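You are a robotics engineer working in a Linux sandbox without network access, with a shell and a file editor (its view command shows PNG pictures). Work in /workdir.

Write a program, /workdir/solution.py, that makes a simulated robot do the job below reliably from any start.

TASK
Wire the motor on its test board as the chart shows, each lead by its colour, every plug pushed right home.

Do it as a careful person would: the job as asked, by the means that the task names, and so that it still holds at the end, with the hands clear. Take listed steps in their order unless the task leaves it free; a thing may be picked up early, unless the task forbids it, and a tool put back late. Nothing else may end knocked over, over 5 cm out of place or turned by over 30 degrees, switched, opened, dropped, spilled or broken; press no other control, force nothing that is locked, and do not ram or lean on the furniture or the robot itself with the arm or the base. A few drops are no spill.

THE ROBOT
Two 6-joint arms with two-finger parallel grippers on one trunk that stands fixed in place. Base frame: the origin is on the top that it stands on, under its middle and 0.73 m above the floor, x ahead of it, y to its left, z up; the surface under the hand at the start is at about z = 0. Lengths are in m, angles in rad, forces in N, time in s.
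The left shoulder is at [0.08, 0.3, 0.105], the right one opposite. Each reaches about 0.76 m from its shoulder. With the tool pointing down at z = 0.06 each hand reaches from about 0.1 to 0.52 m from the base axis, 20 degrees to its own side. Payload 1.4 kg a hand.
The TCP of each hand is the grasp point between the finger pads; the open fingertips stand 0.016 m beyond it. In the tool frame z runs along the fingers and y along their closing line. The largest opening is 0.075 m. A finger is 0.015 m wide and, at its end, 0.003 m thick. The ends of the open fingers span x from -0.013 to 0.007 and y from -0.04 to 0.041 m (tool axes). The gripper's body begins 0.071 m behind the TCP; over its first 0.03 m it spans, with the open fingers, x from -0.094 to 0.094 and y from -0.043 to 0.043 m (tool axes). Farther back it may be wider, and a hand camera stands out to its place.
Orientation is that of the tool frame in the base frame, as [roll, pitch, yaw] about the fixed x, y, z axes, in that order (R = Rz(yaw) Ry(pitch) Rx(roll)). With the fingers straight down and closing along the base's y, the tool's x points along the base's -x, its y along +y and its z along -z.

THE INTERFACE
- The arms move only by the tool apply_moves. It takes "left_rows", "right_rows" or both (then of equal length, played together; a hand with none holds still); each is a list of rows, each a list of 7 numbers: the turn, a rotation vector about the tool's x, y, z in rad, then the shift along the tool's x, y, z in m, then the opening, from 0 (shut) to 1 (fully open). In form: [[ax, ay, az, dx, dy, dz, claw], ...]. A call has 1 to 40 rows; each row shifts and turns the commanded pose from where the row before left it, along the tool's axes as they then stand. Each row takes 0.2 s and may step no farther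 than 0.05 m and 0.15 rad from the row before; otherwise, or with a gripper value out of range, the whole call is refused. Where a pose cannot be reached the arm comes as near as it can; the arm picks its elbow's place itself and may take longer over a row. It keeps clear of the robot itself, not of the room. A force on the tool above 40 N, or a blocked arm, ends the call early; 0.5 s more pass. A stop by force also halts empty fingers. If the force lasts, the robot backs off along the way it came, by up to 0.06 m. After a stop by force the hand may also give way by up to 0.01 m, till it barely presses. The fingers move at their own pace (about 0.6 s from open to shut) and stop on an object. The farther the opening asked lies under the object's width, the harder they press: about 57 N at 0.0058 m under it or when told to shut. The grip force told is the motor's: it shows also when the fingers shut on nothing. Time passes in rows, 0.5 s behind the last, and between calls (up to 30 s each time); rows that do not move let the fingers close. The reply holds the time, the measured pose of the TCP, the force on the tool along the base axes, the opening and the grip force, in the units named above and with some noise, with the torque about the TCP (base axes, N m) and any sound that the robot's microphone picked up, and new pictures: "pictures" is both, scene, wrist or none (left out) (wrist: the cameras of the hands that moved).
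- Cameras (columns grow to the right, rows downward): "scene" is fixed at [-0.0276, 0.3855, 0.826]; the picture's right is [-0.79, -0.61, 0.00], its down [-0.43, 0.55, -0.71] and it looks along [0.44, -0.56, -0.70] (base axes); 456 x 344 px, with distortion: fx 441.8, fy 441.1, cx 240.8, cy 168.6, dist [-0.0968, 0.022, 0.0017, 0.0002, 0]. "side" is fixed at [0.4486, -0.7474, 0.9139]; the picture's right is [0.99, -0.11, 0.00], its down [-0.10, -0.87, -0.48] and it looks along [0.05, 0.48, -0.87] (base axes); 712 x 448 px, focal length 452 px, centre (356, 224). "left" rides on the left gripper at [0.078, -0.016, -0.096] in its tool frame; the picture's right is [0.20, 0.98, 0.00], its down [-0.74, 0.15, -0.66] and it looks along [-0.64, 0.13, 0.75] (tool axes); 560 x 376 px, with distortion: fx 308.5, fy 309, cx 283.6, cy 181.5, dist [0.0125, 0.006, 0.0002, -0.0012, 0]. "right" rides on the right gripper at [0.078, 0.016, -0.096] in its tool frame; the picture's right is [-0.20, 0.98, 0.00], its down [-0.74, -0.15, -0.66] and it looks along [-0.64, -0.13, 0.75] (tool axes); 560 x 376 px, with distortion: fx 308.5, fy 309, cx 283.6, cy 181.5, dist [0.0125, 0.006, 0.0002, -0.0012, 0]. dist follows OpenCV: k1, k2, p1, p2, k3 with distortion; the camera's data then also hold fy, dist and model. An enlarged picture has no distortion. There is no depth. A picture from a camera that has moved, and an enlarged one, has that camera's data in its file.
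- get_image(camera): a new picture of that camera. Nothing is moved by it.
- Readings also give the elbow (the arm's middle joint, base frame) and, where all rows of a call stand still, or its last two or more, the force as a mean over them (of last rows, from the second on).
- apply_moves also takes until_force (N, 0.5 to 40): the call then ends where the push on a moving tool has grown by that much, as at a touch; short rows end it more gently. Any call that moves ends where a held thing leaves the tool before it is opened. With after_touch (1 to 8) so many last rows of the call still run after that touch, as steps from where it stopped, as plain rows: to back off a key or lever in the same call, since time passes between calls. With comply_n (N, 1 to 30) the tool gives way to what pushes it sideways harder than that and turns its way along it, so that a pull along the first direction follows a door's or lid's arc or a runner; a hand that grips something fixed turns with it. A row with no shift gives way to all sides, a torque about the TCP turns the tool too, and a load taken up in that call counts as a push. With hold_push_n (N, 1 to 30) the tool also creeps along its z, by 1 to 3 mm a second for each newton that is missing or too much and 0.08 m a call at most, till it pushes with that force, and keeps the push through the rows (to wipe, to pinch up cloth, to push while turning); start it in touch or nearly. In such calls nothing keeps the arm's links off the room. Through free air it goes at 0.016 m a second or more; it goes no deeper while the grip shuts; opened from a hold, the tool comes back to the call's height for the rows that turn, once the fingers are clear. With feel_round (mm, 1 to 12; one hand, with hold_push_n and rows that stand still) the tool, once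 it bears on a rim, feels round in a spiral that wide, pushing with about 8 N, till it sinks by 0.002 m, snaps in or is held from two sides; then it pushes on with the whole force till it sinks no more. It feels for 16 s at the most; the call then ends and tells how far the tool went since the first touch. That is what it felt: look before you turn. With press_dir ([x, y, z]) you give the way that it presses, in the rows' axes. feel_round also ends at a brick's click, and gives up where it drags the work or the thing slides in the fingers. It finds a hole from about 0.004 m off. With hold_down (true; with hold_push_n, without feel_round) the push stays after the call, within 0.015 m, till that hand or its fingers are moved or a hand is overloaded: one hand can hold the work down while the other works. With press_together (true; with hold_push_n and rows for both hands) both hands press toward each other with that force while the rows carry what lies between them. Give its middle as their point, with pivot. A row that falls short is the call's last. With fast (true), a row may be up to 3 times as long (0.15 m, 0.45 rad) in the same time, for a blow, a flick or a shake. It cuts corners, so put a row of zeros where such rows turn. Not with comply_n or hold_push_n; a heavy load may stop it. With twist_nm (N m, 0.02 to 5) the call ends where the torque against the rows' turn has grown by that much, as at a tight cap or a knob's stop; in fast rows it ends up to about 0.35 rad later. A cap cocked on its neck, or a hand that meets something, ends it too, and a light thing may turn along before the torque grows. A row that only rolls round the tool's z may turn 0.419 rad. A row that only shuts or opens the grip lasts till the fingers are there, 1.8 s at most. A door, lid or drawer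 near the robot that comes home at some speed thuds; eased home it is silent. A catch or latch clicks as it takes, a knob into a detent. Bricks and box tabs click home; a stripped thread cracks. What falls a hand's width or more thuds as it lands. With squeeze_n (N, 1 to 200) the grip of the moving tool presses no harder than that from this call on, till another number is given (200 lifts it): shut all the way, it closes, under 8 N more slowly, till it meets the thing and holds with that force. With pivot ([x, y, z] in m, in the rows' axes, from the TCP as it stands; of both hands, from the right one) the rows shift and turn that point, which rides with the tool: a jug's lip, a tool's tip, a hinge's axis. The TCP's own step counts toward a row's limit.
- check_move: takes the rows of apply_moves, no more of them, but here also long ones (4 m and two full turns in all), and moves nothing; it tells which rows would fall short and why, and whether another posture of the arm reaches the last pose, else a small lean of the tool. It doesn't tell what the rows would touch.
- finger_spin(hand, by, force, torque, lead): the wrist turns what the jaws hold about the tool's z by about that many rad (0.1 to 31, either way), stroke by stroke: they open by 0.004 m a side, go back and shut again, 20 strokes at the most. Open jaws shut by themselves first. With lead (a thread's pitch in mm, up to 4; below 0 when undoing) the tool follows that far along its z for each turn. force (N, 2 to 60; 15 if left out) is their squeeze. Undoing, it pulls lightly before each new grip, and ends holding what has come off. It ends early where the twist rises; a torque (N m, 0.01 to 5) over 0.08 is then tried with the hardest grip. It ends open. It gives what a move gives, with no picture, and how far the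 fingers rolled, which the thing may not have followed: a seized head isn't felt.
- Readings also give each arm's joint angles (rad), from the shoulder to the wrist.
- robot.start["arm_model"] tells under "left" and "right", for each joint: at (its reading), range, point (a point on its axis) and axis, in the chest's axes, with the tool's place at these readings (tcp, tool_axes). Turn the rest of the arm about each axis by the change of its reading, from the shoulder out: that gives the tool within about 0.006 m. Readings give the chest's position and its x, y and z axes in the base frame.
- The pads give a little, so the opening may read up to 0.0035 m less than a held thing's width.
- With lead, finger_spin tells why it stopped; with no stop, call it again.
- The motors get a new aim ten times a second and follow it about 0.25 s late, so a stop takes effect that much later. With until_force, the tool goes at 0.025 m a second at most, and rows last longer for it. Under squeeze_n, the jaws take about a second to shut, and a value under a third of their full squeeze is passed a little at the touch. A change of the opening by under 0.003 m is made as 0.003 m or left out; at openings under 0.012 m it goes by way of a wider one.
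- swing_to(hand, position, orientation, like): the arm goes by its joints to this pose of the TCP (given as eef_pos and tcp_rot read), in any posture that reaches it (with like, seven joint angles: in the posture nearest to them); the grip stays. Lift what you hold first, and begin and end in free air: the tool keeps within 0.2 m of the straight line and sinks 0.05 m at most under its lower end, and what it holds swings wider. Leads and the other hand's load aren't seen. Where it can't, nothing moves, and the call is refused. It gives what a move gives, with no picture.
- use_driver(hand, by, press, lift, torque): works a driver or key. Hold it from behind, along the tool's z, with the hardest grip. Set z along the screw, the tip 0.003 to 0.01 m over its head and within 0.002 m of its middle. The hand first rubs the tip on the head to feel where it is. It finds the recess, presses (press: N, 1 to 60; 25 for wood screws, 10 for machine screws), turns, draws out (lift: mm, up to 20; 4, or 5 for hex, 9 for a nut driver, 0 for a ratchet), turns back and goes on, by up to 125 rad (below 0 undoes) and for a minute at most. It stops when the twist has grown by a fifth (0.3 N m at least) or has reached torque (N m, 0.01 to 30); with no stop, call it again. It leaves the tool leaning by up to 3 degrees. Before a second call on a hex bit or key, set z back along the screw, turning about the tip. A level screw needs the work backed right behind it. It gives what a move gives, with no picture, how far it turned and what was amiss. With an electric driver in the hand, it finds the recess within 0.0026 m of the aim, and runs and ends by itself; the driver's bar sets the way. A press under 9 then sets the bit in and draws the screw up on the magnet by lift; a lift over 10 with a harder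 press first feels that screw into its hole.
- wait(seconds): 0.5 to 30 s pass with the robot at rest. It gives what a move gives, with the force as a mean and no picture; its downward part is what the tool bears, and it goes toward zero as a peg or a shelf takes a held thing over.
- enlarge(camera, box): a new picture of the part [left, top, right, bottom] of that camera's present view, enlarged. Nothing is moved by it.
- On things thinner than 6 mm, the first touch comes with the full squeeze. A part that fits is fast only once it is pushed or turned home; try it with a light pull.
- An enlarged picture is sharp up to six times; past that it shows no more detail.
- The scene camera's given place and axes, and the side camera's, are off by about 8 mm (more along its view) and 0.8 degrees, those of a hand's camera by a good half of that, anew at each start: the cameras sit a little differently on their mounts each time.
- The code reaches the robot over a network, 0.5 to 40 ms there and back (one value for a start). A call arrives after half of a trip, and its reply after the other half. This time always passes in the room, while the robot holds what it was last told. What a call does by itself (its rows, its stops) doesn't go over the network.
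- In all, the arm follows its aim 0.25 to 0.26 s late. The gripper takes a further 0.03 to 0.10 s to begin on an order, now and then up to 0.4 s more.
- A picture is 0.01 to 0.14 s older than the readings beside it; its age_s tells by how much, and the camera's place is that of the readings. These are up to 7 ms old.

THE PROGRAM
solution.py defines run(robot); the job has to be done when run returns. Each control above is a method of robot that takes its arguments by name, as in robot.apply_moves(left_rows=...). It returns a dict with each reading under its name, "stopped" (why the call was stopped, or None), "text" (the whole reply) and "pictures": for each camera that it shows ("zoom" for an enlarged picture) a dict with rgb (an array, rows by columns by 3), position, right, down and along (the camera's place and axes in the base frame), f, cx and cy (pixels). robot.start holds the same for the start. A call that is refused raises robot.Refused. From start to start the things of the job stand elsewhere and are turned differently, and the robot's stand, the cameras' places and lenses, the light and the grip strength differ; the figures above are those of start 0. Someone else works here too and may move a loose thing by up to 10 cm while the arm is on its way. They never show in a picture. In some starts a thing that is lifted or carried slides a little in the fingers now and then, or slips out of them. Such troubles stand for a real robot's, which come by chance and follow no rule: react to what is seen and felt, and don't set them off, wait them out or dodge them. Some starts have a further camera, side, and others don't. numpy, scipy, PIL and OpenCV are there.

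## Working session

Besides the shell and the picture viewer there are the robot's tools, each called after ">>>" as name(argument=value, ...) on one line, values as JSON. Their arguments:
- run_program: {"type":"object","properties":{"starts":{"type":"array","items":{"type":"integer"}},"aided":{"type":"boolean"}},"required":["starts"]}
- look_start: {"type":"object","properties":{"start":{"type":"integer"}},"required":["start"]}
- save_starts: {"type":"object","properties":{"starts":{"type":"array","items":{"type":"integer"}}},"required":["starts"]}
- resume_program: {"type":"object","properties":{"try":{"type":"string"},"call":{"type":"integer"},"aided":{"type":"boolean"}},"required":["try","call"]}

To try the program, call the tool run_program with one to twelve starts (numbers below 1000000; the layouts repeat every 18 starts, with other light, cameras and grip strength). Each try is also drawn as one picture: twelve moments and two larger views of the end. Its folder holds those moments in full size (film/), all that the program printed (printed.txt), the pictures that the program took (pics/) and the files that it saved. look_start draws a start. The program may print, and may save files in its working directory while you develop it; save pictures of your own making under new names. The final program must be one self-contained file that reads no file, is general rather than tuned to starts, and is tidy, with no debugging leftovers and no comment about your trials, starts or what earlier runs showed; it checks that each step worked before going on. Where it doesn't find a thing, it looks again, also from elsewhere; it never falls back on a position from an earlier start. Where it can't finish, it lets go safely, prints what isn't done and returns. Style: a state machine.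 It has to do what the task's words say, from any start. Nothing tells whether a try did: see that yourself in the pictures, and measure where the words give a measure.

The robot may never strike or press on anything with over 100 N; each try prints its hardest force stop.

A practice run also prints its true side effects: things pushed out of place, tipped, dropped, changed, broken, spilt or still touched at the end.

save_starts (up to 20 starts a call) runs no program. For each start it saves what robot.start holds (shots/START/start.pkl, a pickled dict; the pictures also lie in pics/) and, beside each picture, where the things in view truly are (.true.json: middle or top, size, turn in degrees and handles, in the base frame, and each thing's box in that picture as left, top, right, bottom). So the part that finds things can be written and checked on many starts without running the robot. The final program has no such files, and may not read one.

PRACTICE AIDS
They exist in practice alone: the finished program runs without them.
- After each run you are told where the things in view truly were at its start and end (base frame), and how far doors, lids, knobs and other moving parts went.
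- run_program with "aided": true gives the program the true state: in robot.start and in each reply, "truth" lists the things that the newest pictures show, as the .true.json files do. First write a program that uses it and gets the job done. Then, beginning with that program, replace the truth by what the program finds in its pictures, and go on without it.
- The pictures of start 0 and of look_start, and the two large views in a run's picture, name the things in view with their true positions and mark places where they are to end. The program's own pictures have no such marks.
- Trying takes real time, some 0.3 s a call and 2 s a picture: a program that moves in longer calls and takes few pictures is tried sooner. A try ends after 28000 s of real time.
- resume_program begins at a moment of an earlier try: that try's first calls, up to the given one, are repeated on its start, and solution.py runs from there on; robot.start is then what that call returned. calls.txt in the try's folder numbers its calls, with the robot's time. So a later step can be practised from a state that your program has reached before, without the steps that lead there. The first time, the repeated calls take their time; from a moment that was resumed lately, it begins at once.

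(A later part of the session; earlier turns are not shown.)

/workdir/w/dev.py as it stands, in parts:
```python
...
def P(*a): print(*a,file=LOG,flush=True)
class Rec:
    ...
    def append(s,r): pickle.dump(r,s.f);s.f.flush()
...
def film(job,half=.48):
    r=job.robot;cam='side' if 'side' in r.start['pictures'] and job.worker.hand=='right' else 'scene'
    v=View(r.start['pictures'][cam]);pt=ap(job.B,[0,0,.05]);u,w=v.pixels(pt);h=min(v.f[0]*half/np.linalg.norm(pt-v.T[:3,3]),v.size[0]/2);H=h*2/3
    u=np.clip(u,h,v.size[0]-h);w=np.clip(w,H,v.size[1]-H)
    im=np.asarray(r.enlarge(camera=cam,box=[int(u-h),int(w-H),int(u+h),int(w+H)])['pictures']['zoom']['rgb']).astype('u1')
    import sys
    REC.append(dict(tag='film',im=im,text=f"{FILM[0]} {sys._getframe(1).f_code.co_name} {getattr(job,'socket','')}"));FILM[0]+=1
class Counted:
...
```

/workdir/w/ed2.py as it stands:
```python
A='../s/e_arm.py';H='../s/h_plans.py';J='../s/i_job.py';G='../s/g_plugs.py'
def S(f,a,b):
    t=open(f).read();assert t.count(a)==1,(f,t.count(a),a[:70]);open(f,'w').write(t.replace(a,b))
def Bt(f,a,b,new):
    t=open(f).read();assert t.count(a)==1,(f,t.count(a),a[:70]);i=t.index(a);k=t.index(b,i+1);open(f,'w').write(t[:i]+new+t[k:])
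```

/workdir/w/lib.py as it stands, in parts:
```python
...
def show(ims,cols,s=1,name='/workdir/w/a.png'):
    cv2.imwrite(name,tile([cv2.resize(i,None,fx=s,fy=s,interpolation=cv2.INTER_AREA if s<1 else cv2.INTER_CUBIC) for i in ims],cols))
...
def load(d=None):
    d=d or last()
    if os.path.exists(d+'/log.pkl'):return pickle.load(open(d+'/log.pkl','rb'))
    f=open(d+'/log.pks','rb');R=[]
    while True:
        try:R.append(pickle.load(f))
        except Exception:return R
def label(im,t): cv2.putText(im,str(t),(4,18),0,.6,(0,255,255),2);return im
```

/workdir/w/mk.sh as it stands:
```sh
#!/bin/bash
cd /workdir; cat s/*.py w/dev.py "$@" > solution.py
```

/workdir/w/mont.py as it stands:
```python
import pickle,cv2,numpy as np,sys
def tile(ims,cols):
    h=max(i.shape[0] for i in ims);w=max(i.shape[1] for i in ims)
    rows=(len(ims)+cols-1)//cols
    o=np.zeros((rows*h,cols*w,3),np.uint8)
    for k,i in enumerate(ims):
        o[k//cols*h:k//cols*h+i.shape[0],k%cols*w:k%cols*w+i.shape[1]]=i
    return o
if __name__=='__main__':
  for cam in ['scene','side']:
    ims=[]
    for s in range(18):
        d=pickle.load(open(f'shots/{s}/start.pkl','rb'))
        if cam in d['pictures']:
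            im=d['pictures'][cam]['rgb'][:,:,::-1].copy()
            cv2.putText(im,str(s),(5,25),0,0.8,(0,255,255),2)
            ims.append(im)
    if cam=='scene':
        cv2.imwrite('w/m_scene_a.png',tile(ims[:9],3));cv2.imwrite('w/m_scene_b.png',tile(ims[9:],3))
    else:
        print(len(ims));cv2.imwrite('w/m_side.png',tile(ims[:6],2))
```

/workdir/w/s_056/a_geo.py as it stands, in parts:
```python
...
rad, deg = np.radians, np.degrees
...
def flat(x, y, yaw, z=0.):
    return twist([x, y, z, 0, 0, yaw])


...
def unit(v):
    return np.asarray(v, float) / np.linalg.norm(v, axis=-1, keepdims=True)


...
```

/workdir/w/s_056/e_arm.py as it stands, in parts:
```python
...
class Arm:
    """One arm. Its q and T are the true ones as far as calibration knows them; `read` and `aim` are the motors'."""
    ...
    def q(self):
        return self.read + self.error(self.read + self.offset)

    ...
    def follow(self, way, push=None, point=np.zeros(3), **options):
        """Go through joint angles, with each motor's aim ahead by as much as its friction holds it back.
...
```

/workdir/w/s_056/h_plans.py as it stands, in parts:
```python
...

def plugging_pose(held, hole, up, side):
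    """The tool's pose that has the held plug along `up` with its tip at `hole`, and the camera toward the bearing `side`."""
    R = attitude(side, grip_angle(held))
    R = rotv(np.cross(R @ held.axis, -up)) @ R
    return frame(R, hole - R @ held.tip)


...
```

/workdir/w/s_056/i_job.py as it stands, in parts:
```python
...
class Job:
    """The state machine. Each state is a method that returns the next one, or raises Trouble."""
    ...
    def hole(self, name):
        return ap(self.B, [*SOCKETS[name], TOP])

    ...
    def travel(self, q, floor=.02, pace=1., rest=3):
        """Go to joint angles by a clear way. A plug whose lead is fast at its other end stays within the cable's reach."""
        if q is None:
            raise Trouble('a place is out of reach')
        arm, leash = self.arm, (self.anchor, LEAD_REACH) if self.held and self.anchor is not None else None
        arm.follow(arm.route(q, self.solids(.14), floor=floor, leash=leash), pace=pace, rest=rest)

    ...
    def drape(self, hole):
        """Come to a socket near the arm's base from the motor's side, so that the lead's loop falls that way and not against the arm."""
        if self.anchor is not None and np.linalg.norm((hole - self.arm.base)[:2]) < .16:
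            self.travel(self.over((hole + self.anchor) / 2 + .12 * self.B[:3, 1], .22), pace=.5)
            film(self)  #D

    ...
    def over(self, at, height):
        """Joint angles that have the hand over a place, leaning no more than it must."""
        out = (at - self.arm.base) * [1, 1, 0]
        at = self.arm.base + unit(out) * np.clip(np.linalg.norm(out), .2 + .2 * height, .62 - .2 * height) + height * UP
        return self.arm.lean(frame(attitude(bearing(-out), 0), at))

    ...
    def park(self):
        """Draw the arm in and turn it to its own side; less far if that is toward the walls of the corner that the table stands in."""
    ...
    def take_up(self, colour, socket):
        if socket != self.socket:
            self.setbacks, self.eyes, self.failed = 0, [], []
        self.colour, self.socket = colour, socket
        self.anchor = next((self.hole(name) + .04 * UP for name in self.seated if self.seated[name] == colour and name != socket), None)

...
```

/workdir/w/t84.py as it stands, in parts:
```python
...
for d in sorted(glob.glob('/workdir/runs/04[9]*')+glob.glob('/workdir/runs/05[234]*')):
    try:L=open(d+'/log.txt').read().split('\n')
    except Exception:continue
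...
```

View /workdir/w/a.png

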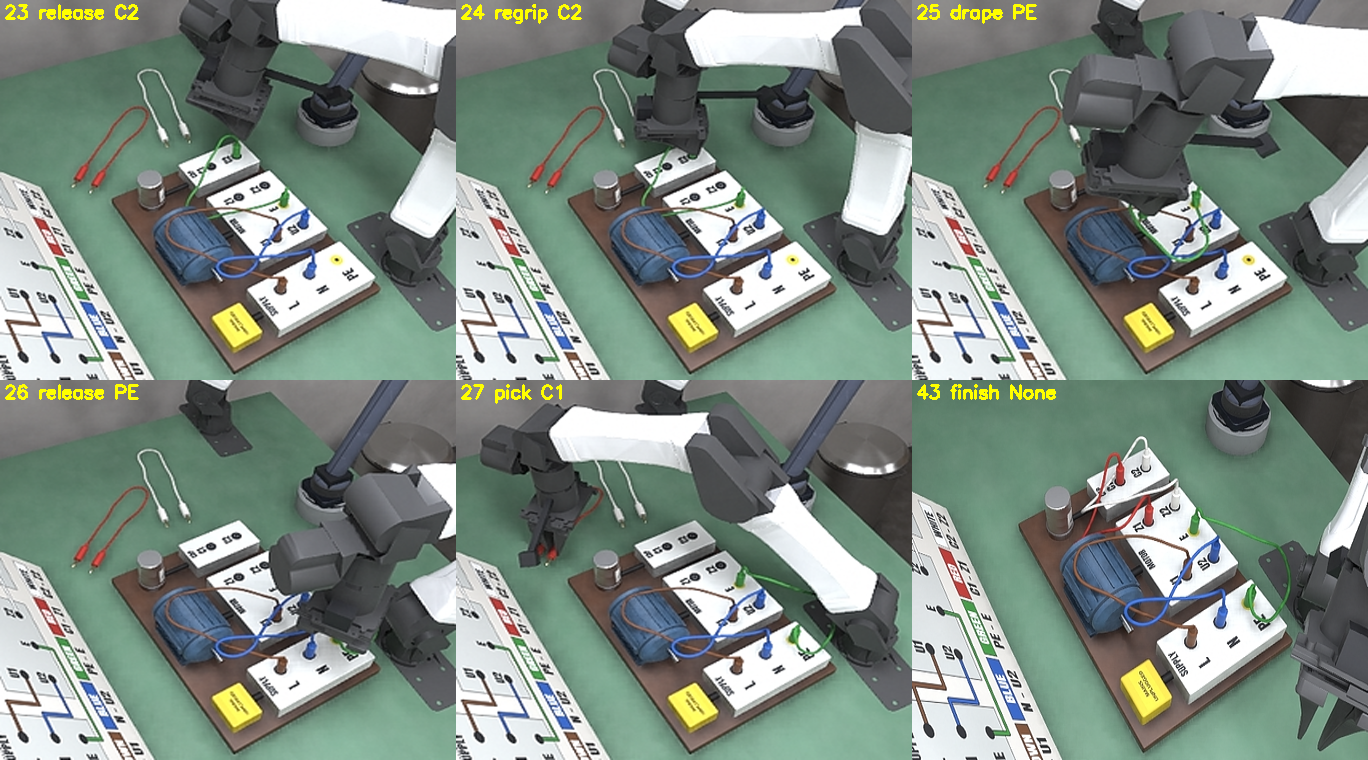

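```bash
cd /workdir/w; cat > t87.py <<'E'
from lib import *
ims=[]
for d in sorted(glob.glob('/workdir/runs/05[346]*')):
    s=int(d.split('start')[1])
    if s%18 not in (17,10,11,2,14,1):continue
    L=open(d+'/log.txt').read().split('\n');info=''
    for l in L:
        w=l.replace('[',' ').replace(']',' ').split()
        if not w:continue
        if 'call' in w and not l.startswith(' '):st,name=w[0],w[-3]
        if w[0]=='plugging' and name=='PE' and w[3]!='None':turn=w[3]
        if w[0]=='held' and name=='PE' and st=='hover':info=f'{turn} a{float(w[4]):.0f}'
    R=[r for r in load(d) if r['tag']=='film']
    if not R[-1]['text'].split()[1]=='finish':continue
    im=np.ascontiguousarray(R[-1]['im'][...,::-1]);h,w=im.shape[:2]
    ims.append(label(cv2.resize(im[h//6:,w//3:w-w//12],(300,290)),f'{d[14:17]} {s} L{s%18} {info}'))
show(ims,5)
E
python3 t87.py; ls ../runs/056_start125
```

```text
calls.pkl
calls.txt
film
film.png
log.pks
log.txt
pics
printed.txt
solution.py
```

View /workdir/w/a.png

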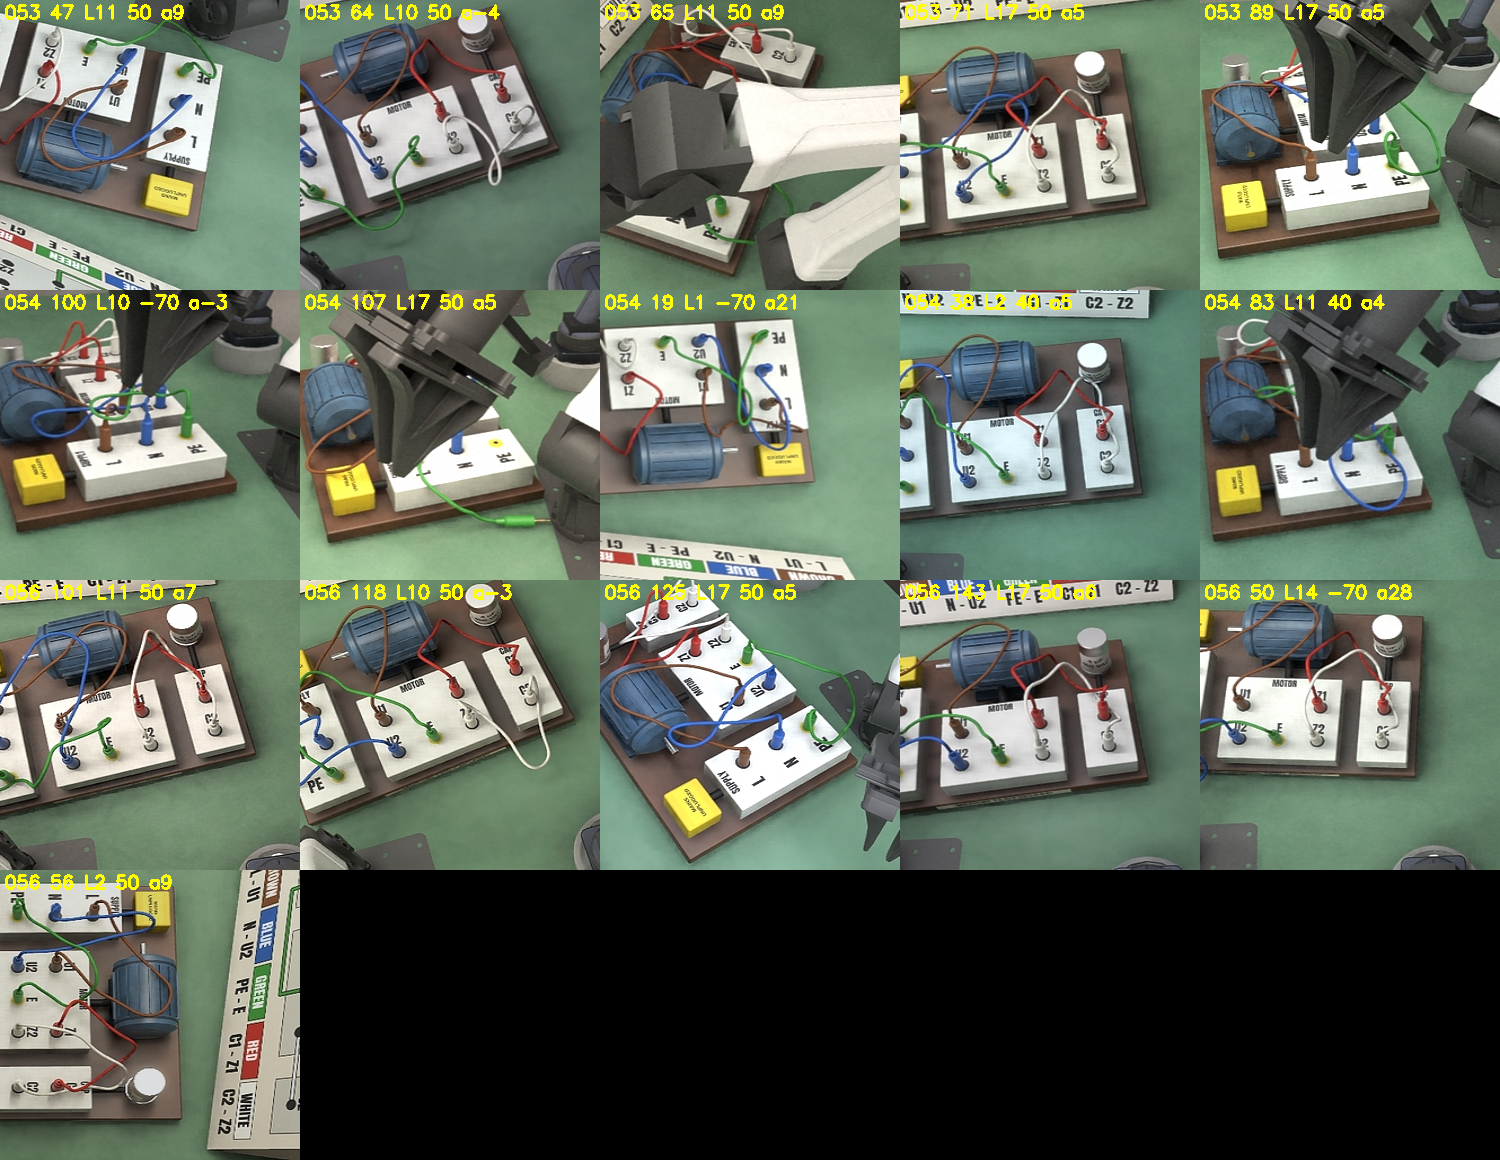

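```bash
cd /workdir; tail -8 runs/056_start125/calls.txt | cut -c1-150; cat w/mk2.sh; ls w/r*.py w/o*.py; cat w/probe2.py | head -30; grep -n "^cal" runs/056_start125/log.txt
```

```text
1568 1655.3 s enlarge
1569 1655.6 s enlarge
1570 1655.8 s check_move
1571 1657.6 s apply_moves
1572 1658.4 s swing_to
1573 1658.4 s check_move
1574 1662.6 s apply_moves
1575 1662.6 s enlarge
#!/bin/bash
cd /workdir; cat s/a_geo.py w/vis2.py w/ex2.py "$1" > solution.py
w/o.py
w/odd.py

def run(robot):
    import pickle
    j=Job(robot);out=[]
    L,Rt=j.arms
    def rows(a,Ts):
        r=[];now=a.read_pose
        for T in Ts:
            d=inv(now)@T;r.append([*logr(d[:3,:3]).tolist(),*d[:3,3].tolist(),0.4]);now=T
        return r
    L.gap=Rt.gap=.03
    Rt.follow([np.array([-.3,-.7,.35,1.2,0,0])])
    L.follow([np.array([-.5,.2,.3,.9,0,0])]);L.anchor()
    rng=np.random.default_rng(int(abs(robot.start['pictures']['scene']['position'][0])*1e4))
    body=np.array([post(np.eye(4),(.02,0),.032,1.),post(np.eye(4),(.02,0),.05,.03),post(np.eye(4),Rt.base,BASE_RADIUS,BASE_TOP)])
    while len(out)<1500:
        at=np.array([rng.uniform(-.02,.3),rng.uniform(-.28,.4),rng.uniform(.01,.09) if rng.random()<.7 else rng.uniform(.09,.4)])
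        T=frame(attitude(bearing(L.base-at)+rng.uniform(-2,2),rng.uniform(-.5,.7)),at)
        T[:3,:3]=rotv(rng.normal(0,.1,3))@T[:3,:3]
        q=L.reach(T,.06)
        if q is None or q[0]<-1.75:continue
        b,c=L.balls(q,.03)
        room=min((distances(body,b[:,:3])-b[:,3]).min(),L.own_room(b[:c]))
        if not -.012<room<.05:continue
        pre=L.lean(shifted(T,[.1,0,.04]))
        if pre is None:continue
        t=robot.check_move(left_rows=rows(L,[L.pose(pre),T]))['text']
        out.append((q,pre,room,t))
    pickle.dump(out,open('probe.pkl','wb'))
2:cal left 9 0.91 True [-0.274 -0.124 -1.045 -3.136 -0.786  0.03 ] [0.269 0.165] -84.20257970973178ls: cannot access 'w/r*.py': No such file or directory
```

```bash
cd /workdir; grep -H "^cal" runs/05[346]*/log.txt | sed 's/runs\///; s/\/log.txt:cal//' | awk '{s=$1; sub(/.*start/,"",s); print s%18, $0}' | sort -n | cut -c1-130; cat runs/056_start125/printed.txt | head
```

```text
0 053_start54 right 9 1.21 True [ 0.224 -0.017 -0.493  0.192  2.506  0.806] [ 0.353 -0.153] -46.41355875324325
1 054_start19 left 8 0.65 True [-0.469 -0.423 -0.176  0.864  0.101  5.17 ] [0.276 0.169] -87.50428183316741
2 054_start38 left 9 0.62 True [-0.049 -0.384 -0.668 -1.998  0.828 -1.303] [0.279 0.165] -81.93195439404712
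2 054_start38 right 19 2.82 True [ 0.019 -0.398 -0.291 -3.761  1.28  -5.502] [0.283 0.165] -81.096845394678
2 056_start56 left 8 0.74 True [-0.464 -0.396 -0.651 -2.189  0.881 -0.889] [0.279 0.163] -82.45954119838743
2 056_start56 right 9 0.57 True [-0.037 -0.424 -0.631 -3.511  1.938 -5.481] [0.283 0.164] -81.62299945032909
4 053_start40 left 8 0.75 True [-0.02  -0.26  -0.252  1.727  2.833  1.372] [0.28 0.17] -92.2635154386648
4 054_start40 left 8 0.81 True [-0.004 -0.237 -0.265  1.747  2.825  1.455] [0.28 0.17] -92.33917695885208
6 054_start42 right 8 0.94 True [ 0.308 -0.401 -0.764 -1.779 -0.177 -1.181] [ 0.292 -0.179] -91.33878474571267
6 056_start60 right 8 0.79 True [ 0.909 -0.27  -0.614 -1.813 -0.15  -1.564] [ 0.29  -0.178] -90.90886536579016
7 056_start43 right 8 1.16 True [ 0.123 -0.269  0.53   4.399 -0.941 -1.107] [ 0.317 -0.15 ] -49.36145697481468
8 054_start44 left 8 0.98 True [-0.213 -0.106  0.184  3.354  4.015 -3.7  ] [0.289 0.123] -79.946251438367
8 054_start44 right 10 0.8 True [ 1.663 -0.47  -0.341 -0.82  -0.292 -1.479] [0.295 0.123] -78.83394123524126
10 053_start64 left 9 0.84 True [-0.145 -0.355  0.174  3.158 -0.022  0.243] [0.26  0.169] -83.07280470700162
10 053_start82 left 8 0.91 True [ 0.143 -0.354  0.084  3.107 -0.028  0.859] [0.261 0.169] -83.0119407795772
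10 054_start100 left 8 0.86 True [-0.276 -0.407  0.183  3.045 -0.095  0.762] [0.26  0.168] -83.2601554136971
10 056_start118 left 8 0.8 True [-0.367 -0.294  0.228  3.052  0.036  0.984] [0.259 0.168] -83.38626376899327
11 053_start47 left 8 0.74 True [-0.168 -0.361 -0.66  -2.379  0.899  0.757] [0.276 0.177] -84.38766608874545
11 053_start65 left 8 0.77 True [-0.011 -0.538 -0.583 -2.364  0.985  0.629] [0.277 0.178] -84.16646701905226
11 054_start83 left 9 0.82 True [-0.193 -0.381 -0.663 -2.381  0.91   0.683] [0.276 0.177] -84.27612977187589
11 056_start101 left 8 0.71 True [ 0.031 -0.333 -0.61  -2.482  0.845  0.935] [0.277 0.178] -84.27837783267627
12 054_start30 left 8 0.89 True [ 0.556 -0.16  -0.338  0.759 -2.278 -1.992] [0.339 0.116] -92.29987544692237
12 054_start30 right 8 0.69 True [-0.299 -0.391 -0.352  0.25   1.283 -1.519] [0.342 0.12 ] -92.3492324406201
14 056_start50 left 8 0.75 True [ 0.343 -0.338 -0.169  1.008 -0.23  -1.89 ] [0.267 0.169] -94.54886170078314
14 056_start50 right 8 0.65 True [ 0.992 -0.532 -0.246 -1.124 -0.395 -1.475] [0.27  0.171] -94.10321836382877
15 056_start33 left 9 0.87 True [-0.128  0.026 -0.849 -0.009  2.273  2.821] [0.305 0.126] -88.07139426128401
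15 056_start33 right 10 0.67 True [-0.033 -0.044 -0.667  1.118 -0.439 -4.492] [0.3   0.119] -88.2802430665017
17 053_start71 left 9 0.92 True [-0.309 -0.166 -1.004 -3.135 -0.72   0.27 ] [0.269 0.165] -84.16388521359427
17 053_start89 left 11 0.9 True [-0.175 -0.256 -0.821 -3.256 -0.823 -0.075] [0.269 0.166] -84.0890061378017
17 054_start107 left 9 0.87 True [-0.112 -0.189 -1.    -3.131 -0.743 -0.072] [0.269 0.166] -83.98337591864765
17 056_start125 left 9 0.91 True [-0.274 -0.124 -1.045 -3.136 -0.786  0.03 ] [0.269 0.165] -84.20257970973178
17 056_start143 left 9 0.91 True [-0.105 -0.207 -0.896 -3.286 -0.779 -0.092] [0.27  0.166] -84.01188536795053
```

```bash
cd /workdir; cat > w/rp.py <<'E'

def run(robot):
    robot=Counted(robot)
    robot.start=dict(robot.start);robot.start['pictures']={c:robot.get_image(camera=c)['pictures'][c] for c in('left','right','scene')}
    job=Job(robot);job.B=flat(.254,.168,rad(-84));job.arm=job.worker=arm=job.arms[0]
    film(job,.2)
    for q0 in Q0:
        arm.follow([np.r_[q0,arm.q[1:]]],rest=10);film(job,.2)
E
echo "Q0=[2.0]" > w/o2.py; bash w/mk.sh w/rp.py w/o2.py
```

```text
(no output)
```

>>> resume_program(try="056_start125", call=1574)

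```text
start 125: the program ran to its end; ended at 1669 s after 8 calls; force stops 0; side effects: tb green lead is still touched; picture: runs/057_start125/film.png
truly, at the start (base frame, m): brown lead middle [0.392, -0.247, 0.004]; brown plug middle [0.398, -0.132, 0.006], turned -9.0 degrees; brown plug middle [0.433, -0.141, 0.006], turned -11.0 degrees; blue lead middle [0.135, -0.175, 0.002]; blue plug middle [0.126, -0.061, 0.006], turned -2.0 degrees; blue plug middle [0.162, -0.064, 0.006], turned -2.0 degrees; green lead middle [0.46, -0.228, 0.002]; green plug middle [0.472, -0.113, 0.006], turned 160.0 degrees; green plug middle [0.506, -0.124, 0.006], turned -9.0 degrees; red lead middle [0.388, -0.175, 0.002]; red plug middle [0.374, -0.067, 0.006], turned 171.0 degrees; red plug middle [0.409, -0.058, 0.006], turned 17.0 degrees; white lead middle [0.221, -0.197, 0.002]; white plug middle [0.22, -0.082, 0.006], turned -3.0 degrees; white plug middle [0.256, -0.088, 0.006], turned -7.0 degrees; wiring chart middle [0.549, 0.158, 0.133], turned -85.0 degrees
truly, at the end (base frame, m): brown lead middle [0.291, 0.195, 0.099]; brown plug middle [0.215, 0.201, 0.061], turned 163.0 degrees; brown plug middle [0.252, 0.277, 0.061], turned -168.0 degrees; blue lead middle [0.247, 0.237, 0.103]; blue plug middle [0.207, 0.272, 0.061], turned 165.0 degrees; blue plug middle [0.17, 0.197, 0.061], turned -137.0 degrees; green lead middle [0.145, 0.242, 0.086]; green plug middle [0.175, 0.152, 0.061], turned -141.0 degrees; green plug middle [0.163, 0.267, 0.061], turned -9.0 degrees; red lead middle [0.277, 0.088, 0.075]; red plug middle [0.233, 0.039, 0.061], turned 139.0 degrees; red plug middle [0.225, 0.113, 0.061], turned 95.0 degrees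; white lead middle [0.239, 0.069, 0.084]; white plug middle [0.188, 0.034, 0.061], turned 111.0 degrees; white plug middle [0.18, 0.108, 0.061], turned 55.0 degrees
```

```bash
cd /workdir/w; cat ../runs/057_start125/log.txt; ls ../runs/057_start125/film; python3 - <<'E'
from lib import *
R=[r for r in load('/workdir/runs/057_start125') if r['tag']=='film']
show([np.ascontiguousarray(r['im'][...,::-1]) for r in R],2,1.6)
E
```

```text
00_0s.png
01_57s.png
02_112s.png
03_175s.png
04_277s.png
05_432s.png
06_593s.png
07_769s.png
08_953s.png
09_1181s.png
10_1460s.png
11_1669s.png
```

View /workdir/w/a.png

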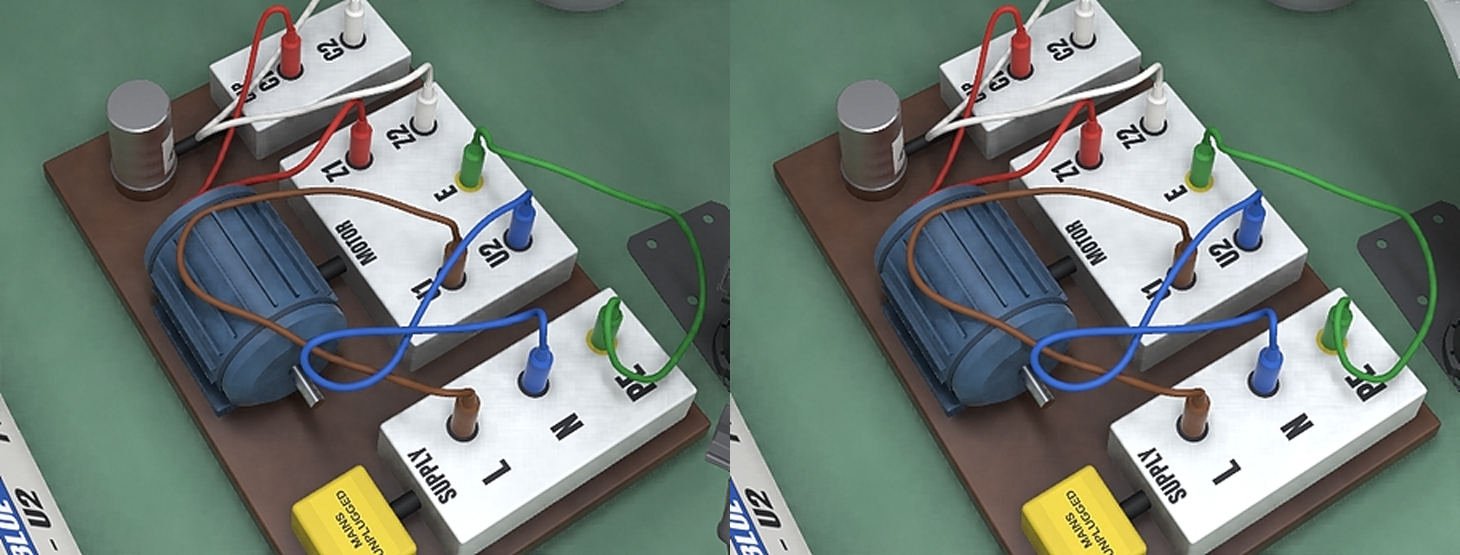

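```bash
cd /workdir/w; sed -n 950,957p ../runs/056_start125/calls.txt; cat > mkr.py <<'E'
import sys
from lib import *
import re
run,call=sys.argv[1],int(sys.argv[2]);d='/workdir/runs/'+run
R=[r for r in load(d) if r['tag']=='board']
log=open(d+'/log.txt').read()
m=re.search(r'^cal (\w+) \d+ \S+ \w+ \[([^\]]*)\]',log,re.M);hand,off=m[1],list(map(float,m[2].split()))
r=next(r for r in R if r['hand']==hand)
wiring=re.search(r"(\{'brown.*\})",log)[1]
open('/workdir/w/o2.py','w').write(f"HAND={hand!r};OFF=rad({off});MOUNT=np.array({r['mount'].tolist()});BB=np.array({r['B'].tolist()});CC=np.array({r['C'].tolist()});WIRING={wiring}\n")
E
python3 mkr.py 056_start125 954; cat > rp.py <<'E'

def setup(robot):
    robot=Counted(robot)
    robot.start=dict(robot.start);robot.start['pictures']={c:robot.get_image(camera=c)['pictures'][c] for c in('left','right','scene')}
    job=Job(robot);job.B,job.C,job.wiring=BB,CC,WIRING;job.arm=job.worker=arm=job.arms[HAND=='right']
    arm.offset,arm.mount=OFF,MOUNT;job.calibrated=[arm]
    return job
def go(job,state,until):
    while state and state.__name__!=until:
        P(state.__name__,job.socket,'call',job.robot.calls)
        try:state=state()
        except Exception as why:
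            P('TROUBLE',traceback.format_exc());return
_follow=Arm.follow
def run(robot):
    job=setup(robot)
    job.seated=dict(U1='brown',L='brown',U2='blue',N='blue',E='green',C2='green')
    def f(self,way,*a,**k):
        if job.socket=='PE' and len(way)==1 and np.abs(way[0]-self.q).max()>.3:
            q=self.q
            for t in(.33,.66):_follow(self,[q+t*(way[0]-q)],*a,**{**k,'rest':0});film(job,.25)
        r=_follow(self,way,*a,**k)
        if job.socket=='PE' and sys._getframe(1).f_code.co_name in('travel','hover','shift'):film(job,.25)
        return r
    import sys
    Arm.follow=f
    go(job,job.choose,'seek')
    job.park();film(job,.25)
E
cd ..; bash w/mk.sh w/o2.py w/rp.py
```

```text
950 1037.2 s get_image
951 1037.3 s enlarge
952 1037.7 s enlarge
953 1037.8 s check_move
954 1039.4 s apply_moves
955 1048.0 s check_move
956 1050.4 s apply_moves
957 1050.4 s check_move
```

>>> resume_program(try="056_start125", call=954)

```text
start 125: the program ran to its end; ended at 1123 s after 105 calls; force stops 0; side effects: tb green lead is still touched; picture: runs/058_start125/film.png
truly, at the start (base frame, m): brown lead middle [0.392, -0.247, 0.004]; brown plug middle [0.398, -0.132, 0.006], turned -9.0 degrees; brown plug middle [0.433, -0.141, 0.006], turned -11.0 degrees; blue lead middle [0.135, -0.175, 0.002]; blue plug middle [0.126, -0.061, 0.006], turned -2.0 degrees; blue plug middle [0.162, -0.064, 0.006], turned -2.0 degrees; green lead middle [0.46, -0.228, 0.002]; green plug middle [0.472, -0.113, 0.006], turned 160.0 degrees; green plug middle [0.506, -0.124, 0.006], turned -9.0 degrees; red lead middle [0.388, -0.175, 0.002]; red plug middle [0.374, -0.067, 0.006], turned 171.0 degrees; red plug middle [0.409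, -0.058, 0.006], turned 17.0 degrees; white lead middle [0.221, -0.197, 0.002]; white plug middle [0.22, -0.082, 0.006], turned -3.0 degrees; white plug middle [0.256, -0.088, 0.006], turned -7.0 degrees; wiring chart middle [0.549, 0.158, 0.133], turned -85.0 degrees
truly, at the end (base frame, m): brown lead middle [0.291, 0.195, 0.099]; brown plug middle [0.215, 0.201, 0.061], turned 161.0 degrees; brown plug middle [0.252, 0.277, 0.061], turned -169.0 degrees; blue lead middle [0.247, 0.236, 0.103]; blue plug middle [0.207, 0.272, 0.061], turned 164.0 degrees; blue plug middle [0.17, 0.197, 0.061], turned -142.0 degrees; green lead middle [0.148, 0.241, 0.077]; green plug middle [0.175, 0.152, 0.061], turned -144.0 degrees; green plug middle [0.163, 0.267, 0.061], turned -9.0 degrees; red lead middle [0.319, -0.125, 0.002]; red plug middle [0.39, -0.035, 0.006], turned -42.0 degrees; red plug middle [0.411, -0.058, 0.006], turned -41.0 degrees; white lead middle [0.222, -0.199, 0.002]; white plug middle [0.22, -0.084, 0.006], turned -5.0 degrees; white plug middle [0.257, -0.089, 0.006], turned -7.0 degrees; motor test board middle [0.254, 0.168, 0.048], turned -84.0 degrees
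```

```bash
cd /workdir/w; cat > t88.py <<'E'
from lib import *
R=[r for r in load(sorted(glob.glob('/workdir/runs/'+sys.argv[1]+'*'))[0]) if r['tag']=='film']
print(len(R))
show([label(np.ascontiguousarray(r['im'][...,::-1]),r['text']) for r in R[int(sys.argv[2]):int(sys.argv[3])]],4,.82)
E
python3 t88.py 058 1 17
```

```text
17
```

View /workdir/w/a.png

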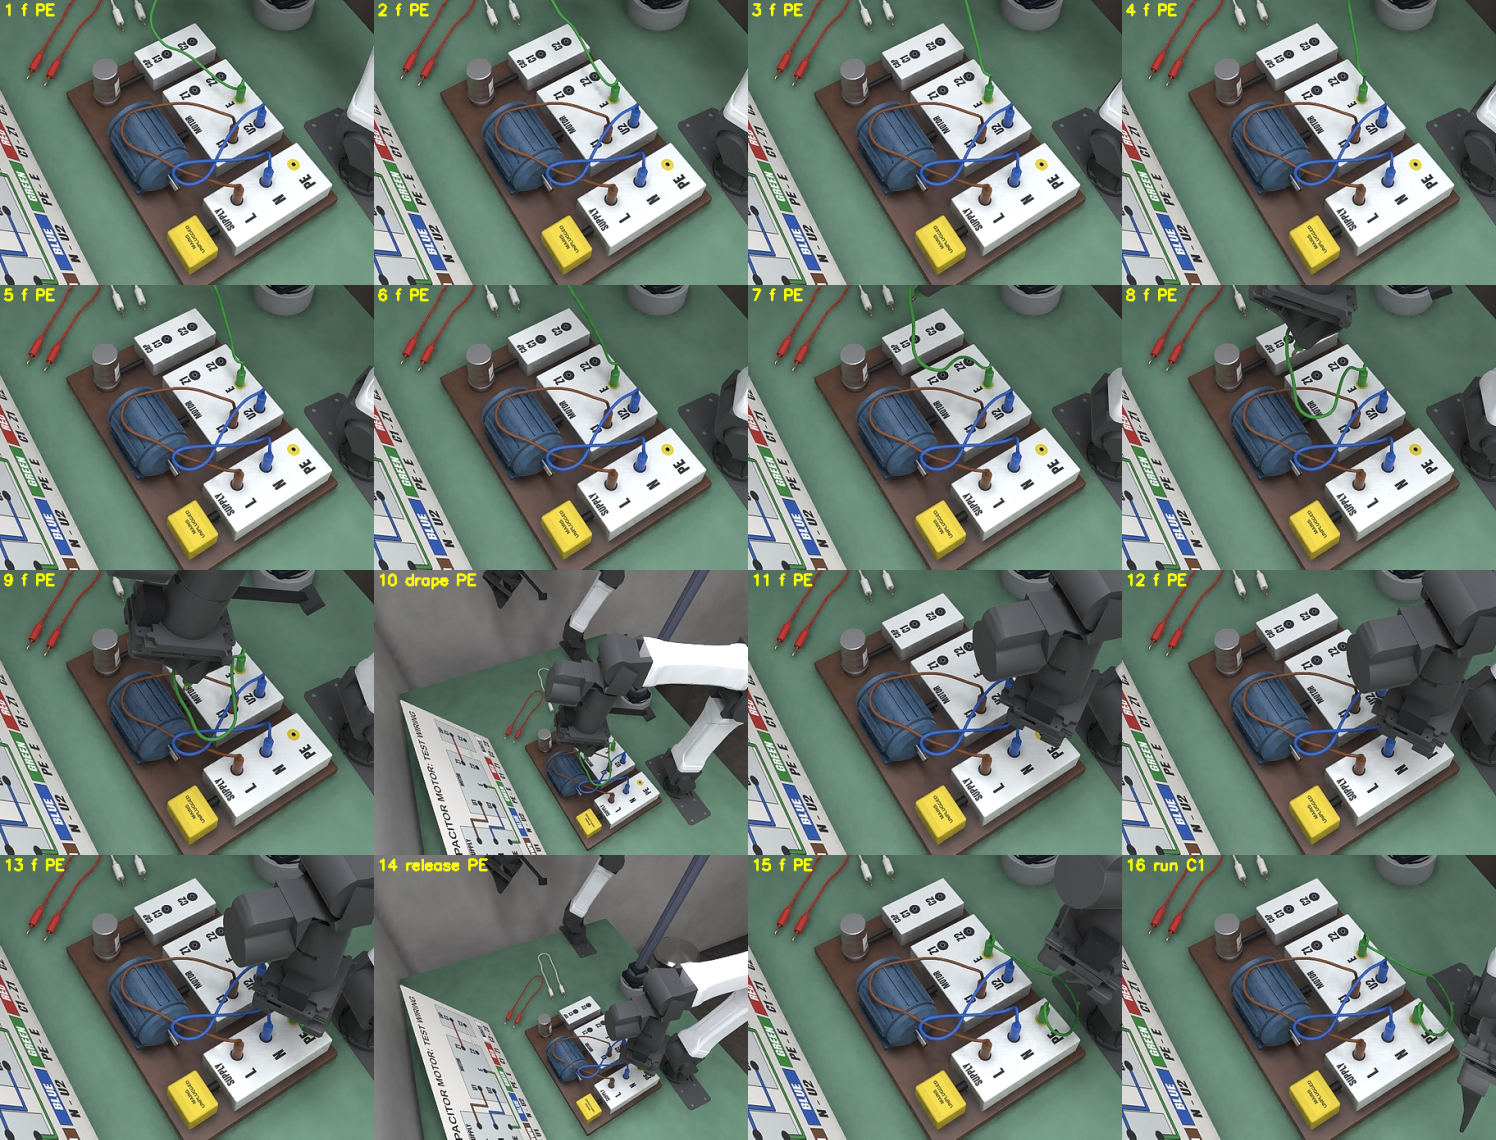

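```bash
cd /workdir/w; cat > e.py <<'E'
from ed2 import *
Bt(J,'    def drape(self, hole):','    def come_over','''    def drape(self, hole):
        """Come to a socket near the arm's base from beyond it on the motor's side, so that the lead's loop falls that way and not on the base."""
        if self.anchor is not None and np.linalg.norm((hole - self.arm.base)[:2]) < .16:
            for height in (.29, .22):
                self.travel(self.over(hole + .04 * unit((hole - self.anchor) * [1, 1, 0]) + .13 * self.B[:3, 1], height), pace=.5, rest=0)
            film(self)  #D

''')
E
python3 e.py; cd ..; bash w/mk.sh w/o2.py w/rp.py
```

```text
(no output)
```

>>> resume_program(try="056_start125", call=954)

```text
start 125: the program ran to its end; ended at 1131 s after 125 calls; force stops 0; side effects: tb green lead is still touched; picture: runs/059_start125/film.png
truly, at the start (base frame, m): brown lead middle [0.392, -0.247, 0.004]; brown plug middle [0.398, -0.132, 0.006], turned -9.0 degrees; brown plug middle [0.433, -0.141, 0.006], turned -11.0 degrees; blue lead middle [0.135, -0.175, 0.002]; blue plug middle [0.126, -0.061, 0.006], turned -2.0 degrees; blue plug middle [0.162, -0.064, 0.006], turned -2.0 degrees; green lead middle [0.46, -0.228, 0.002]; green plug middle [0.472, -0.113, 0.006], turned 160.0 degrees; green plug middle [0.506, -0.124, 0.006], turned -9.0 degrees; red lead middle [0.388, -0.175, 0.002]; red plug middle [0.374, -0.067, 0.006], turned 171.0 degrees; red plug middle [0.409, -0.058, 0.006], turned 17.0 degrees; white lead middle [0.221, -0.197, 0.002]; white plug middle [0.22, -0.082, 0.006], turned -3.0 degrees; white plug middle [0.256, -0.088, 0.006], turned -7.0 degrees; wiring chart middle [0.549, 0.158,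 0.133], turned -85.0 degrees
truly, at the end (base frame, m): brown lead middle [0.291, 0.195, 0.099]; brown plug middle [0.215, 0.201, 0.061], turned 161.0 degrees; brown plug middle [0.252, 0.277, 0.061], turned -169.0 degrees; blue lead middle [0.247, 0.236, 0.103]; blue plug middle [0.207, 0.272, 0.061], turned 164.0 degrees; blue plug middle [0.17, 0.197, 0.061], turned -142.0 degrees; green lead middle [0.14, 0.236, 0.086]; green plug middle [0.175, 0.152, 0.061], turned -144.0 degrees; green plug middle [0.163, 0.267, 0.061], turned -9.0 degrees; red lead middle [0.319, -0.125, 0.002]; red plug middle [0.39, -0.035, 0.006], turned -42.0 degrees; red plug middle [0.411, -0.058, 0.006], turned -41.0 degrees; white lead middle [0.222, -0.199, 0.002]; white plug middle [0.22, -0.084, 0.006], turned -5.0 degrees; white plug middle [0.257, -0.089, 0.006], turned -7.0 degrees; motor test board middle [0.254, 0.168, 0.048], turned -84.0 degrees
```

```bash
cd /workdir/w; python3 t88.py 059 4 20
```

```text
18
```

View /workdir/w/a.png

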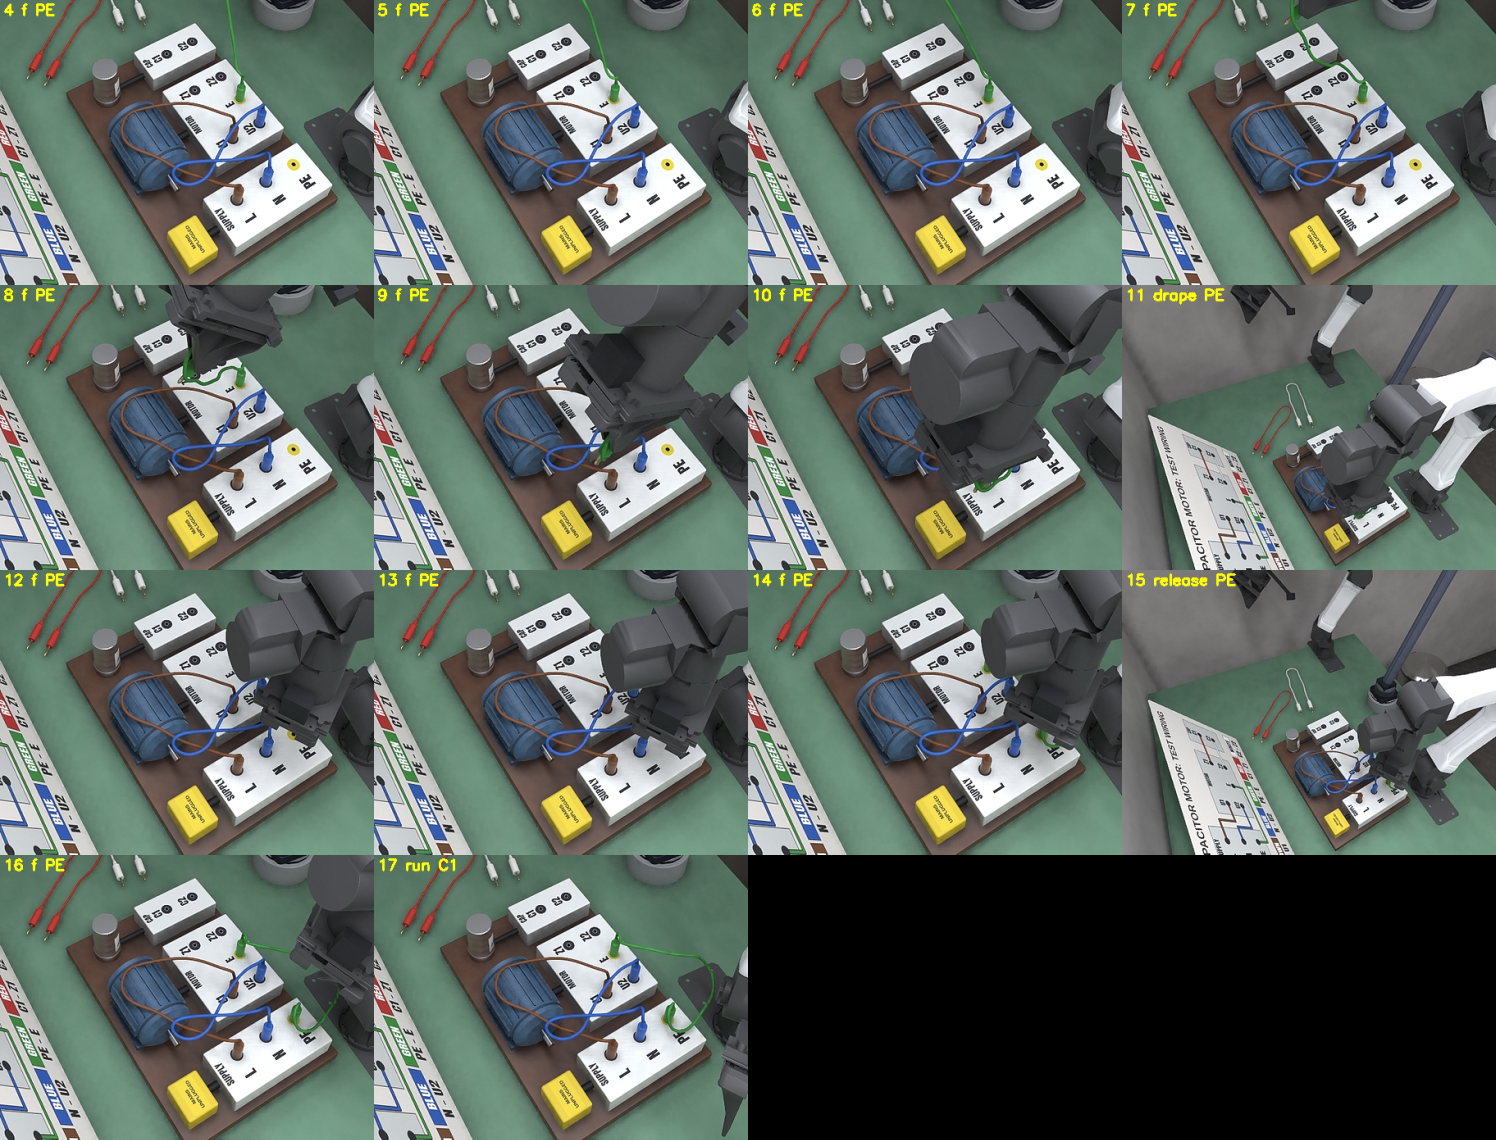

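```bash
cd /workdir/w; cat > e.py <<'E'
from ed2 import *
Bt(J,'    def drape(self, hole):','    def come_over','''    def drape(self):
        """Come to a socket near the arm's base from the motor's side, so that the lead's loop falls that way and not on the base."""
        if self.anchor is not None and self.cramped(self.socket):
            self.travel(self.over((self.hole(self.socket) + self.anchor) / 2 + .12 * self.B[:3, 1], .22), pace=.5)
            film(self)  #D

''')
S(J,"            self.drape(hole)\n","            self.drape()\n")
S(J,'''    def ends(self, colour):''','''    def cramped(self, name):
        return np.linalg.norm((self.hole(name) - self.worker.base)[:2]) < .16

    def ends(self, colour):''')
S(J,'''        """Take a plug out of the spare socket, to put it into its own."""
        name = next(name for name in self.ends(self.colour) if name not in self.seated)
''','''        """Free the spare socket. Rather than pass the lead's other plug, which would twist a loop toward the arm's base, move that on first."""
        name, other = sorted(self.ends(self.colour), key=self.seated.__contains__)
        if other in self.seated and self.cramped(name) and (self.hole(other) - self.hole(name)) @ (self.hole(other) - self.hole(self.socket)) < 0:
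            self.take_up(self.colour, other)
''')
E
python3 e.py; sed -i "s/job.socket=='PE'/job.socket in('E','PE')/g; s/if job.socket in('E','PE') and len(way)==1/if 0 and len(way)==1/" rp.py; cd ..; bash w/mk.sh w/o2.py w/rp.py
```

```text
(no output)
```

>>> resume_program(try="056_start125", call=954)

```text
start 125: the program ran to its end; ended at 1262 s after 239 calls; force stops 0; side effects: none; picture: runs/060_start125/film.png
truly, at the start (base frame, m): brown lead middle [0.392, -0.247, 0.004]; brown plug middle [0.398, -0.132, 0.006], turned -9.0 degrees; brown plug middle [0.433, -0.141, 0.006], turned -11.0 degrees; blue lead middle [0.135, -0.175, 0.002]; blue plug middle [0.126, -0.061, 0.006], turned -2.0 degrees; blue plug middle [0.162, -0.064, 0.006], turned -2.0 degrees; green lead middle [0.46, -0.228, 0.002]; green plug middle [0.472, -0.113, 0.006], turned 160.0 degrees; green plug middle [0.506, -0.124, 0.006], turned -9.0 degrees; red lead middle [0.388, -0.175, 0.002]; red plug middle [0.374, -0.067, 0.006], turned 171.0 degrees; red plug middle [0.409, -0.058, 0.006], turned 17.0 degrees; white lead middle [0.221, -0.197, 0.002]; white plug middle [0.22, -0.082, 0.006], turned -3.0 degrees; white plug middle [0.256, -0.088, 0.006], turned -7.0 degrees; wiring chart middle [0.549, 0.158, 0.133], turned -85.0 degrees
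truly, at the end (base frame, m): brown lead middle [0.292, 0.195, 0.099]; brown plug middle [0.215, 0.201, 0.061], turned 162.0 degrees; brown plug middle [0.252, 0.277, 0.061], turned -169.0 degrees; blue lead middle [0.247, 0.235, 0.102]; blue plug middle [0.207, 0.272, 0.061], turned 165.0 degrees; blue plug middle [0.17, 0.197, 0.061], turned -141.0 degrees; green lead middle [0.222, 0.228, 0.096]; green plug middle [0.163, 0.267, 0.061], turned -79.0 degrees; green plug middle [0.175, 0.152, 0.061], turned 1.0 degrees; red lead middle [0.319, -0.125, 0.002]; red plug middle [0.39, -0.035, 0.006], turned -42.0 degrees; red plug middle [0.411, -0.058, 0.006], turned -41.0 degrees; white lead middle [0.222, -0.199, 0.002]; white plug middle [0.22, -0.084, 0.006], turned -5.0 degrees; white plug middle [0.257, -0.089, 0.006], turned -7.0 degrees; motor test board middle [0.254, 0.168, 0.048], turned -84.0 degrees
```

```bash
cd /workdir/w; python3 t88.py 060 0 24; grep -v -E "pull|board" ../runs/060*/log.txt | cut -c1-150
```

```text
20
choose None call 3
move_over C2 call 3
  hold ('E', 'PE') left 5 3.09
  out E 1.1 0.58
  regripped 0.0107 [-0.5  0.5  1.1  0.1 -0.3  0.1]
hover PE call 34
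  plugging left 1.32 50
  held [ 0.831  0.044 40.822] [4.251 0.106] 0.81
aim PE call 46
  aimed 0.4 [-0.3 -0.2 -2.5  0.2 -0.2  0. ]
enter PE call 59
  entry [-1.2 -0.2 -2. ] [-0.8 -0.2 -1.8] [0.8 1.  2. ] [0.7 0.5 3.4] [0.8 0.5 6.4] N [ 0.9 -0.   9.6 -0.2 -1.1 -0. ]
press PE call 72
  press 9:9.9/10.2 11.5:11.2/14.8 14:15.3/15.6* 16.5:15.3/21.3* [ 1.1 -0.4 15.3 -0.4 -1.9 -0. ]
release PE call 82
  out PE -0.7 0.5
choose PE call 92
move_over C2 call 92
  hold ('C2', 'E') left 29 2.07
  out C2 0.0 0.64
  regripped 0.0105 [-1.1 -0.3 -0.1 -0.3  0.3 -0.1]
hover E call 122
  plugging left 1.59 50
  held [11.977  0.461 40.649] [32.849  0.019] 0.99
aim E call 130
  aimed 0.8 [ 0.4  0.2 -1.4 -0.6 -0.4  0.1]
enter E call 135
  entry [-1.   0.4  3.5] [-0.4 -1.6  5.3] N [-0.5 -3.1 11.  -1.2 -0.2 -0.7]
press E call 141
  press 9:10.9/9.4 11.5:11.6/13.8 14:12.4/17.2 16.5:12.6/19.2 18:13.6/21.1 20:15.1/22.5 23:15.9/27.1 26:16.0/28.8 [-0.2 -9.1 16.  -2.8 -0.2 -0.8]
hover E call 177
  plugging left 1.98 70
  held [12.587  0.34  39.196] [32.79   0.021] 0.97
aim E call 185
  aimed 0.4 [ 0.2  0.1 -3.3 -0.1  0.2  0.2]
enter E call 200
  entry [-1.1 -1.5  3.5] [ 0.1 -1.9  5.2] N [ 0.7 -2.7  9.9 -1.  -0.5 -0.1]
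press E call 206
  press 9:9.8/11.7 11.5:9.9/14.2 14:11.0/16.3 16.5:11.9/19.4 18:13.9/21.5 20:14.9/22.5 23:17.5/22.9 26:20.2/26.2* [ 2.5 -6.9 20.2 -2.3 -1.3 -0.4]
release E call 224
  out E -0.3 0.53
choose E call 234
```

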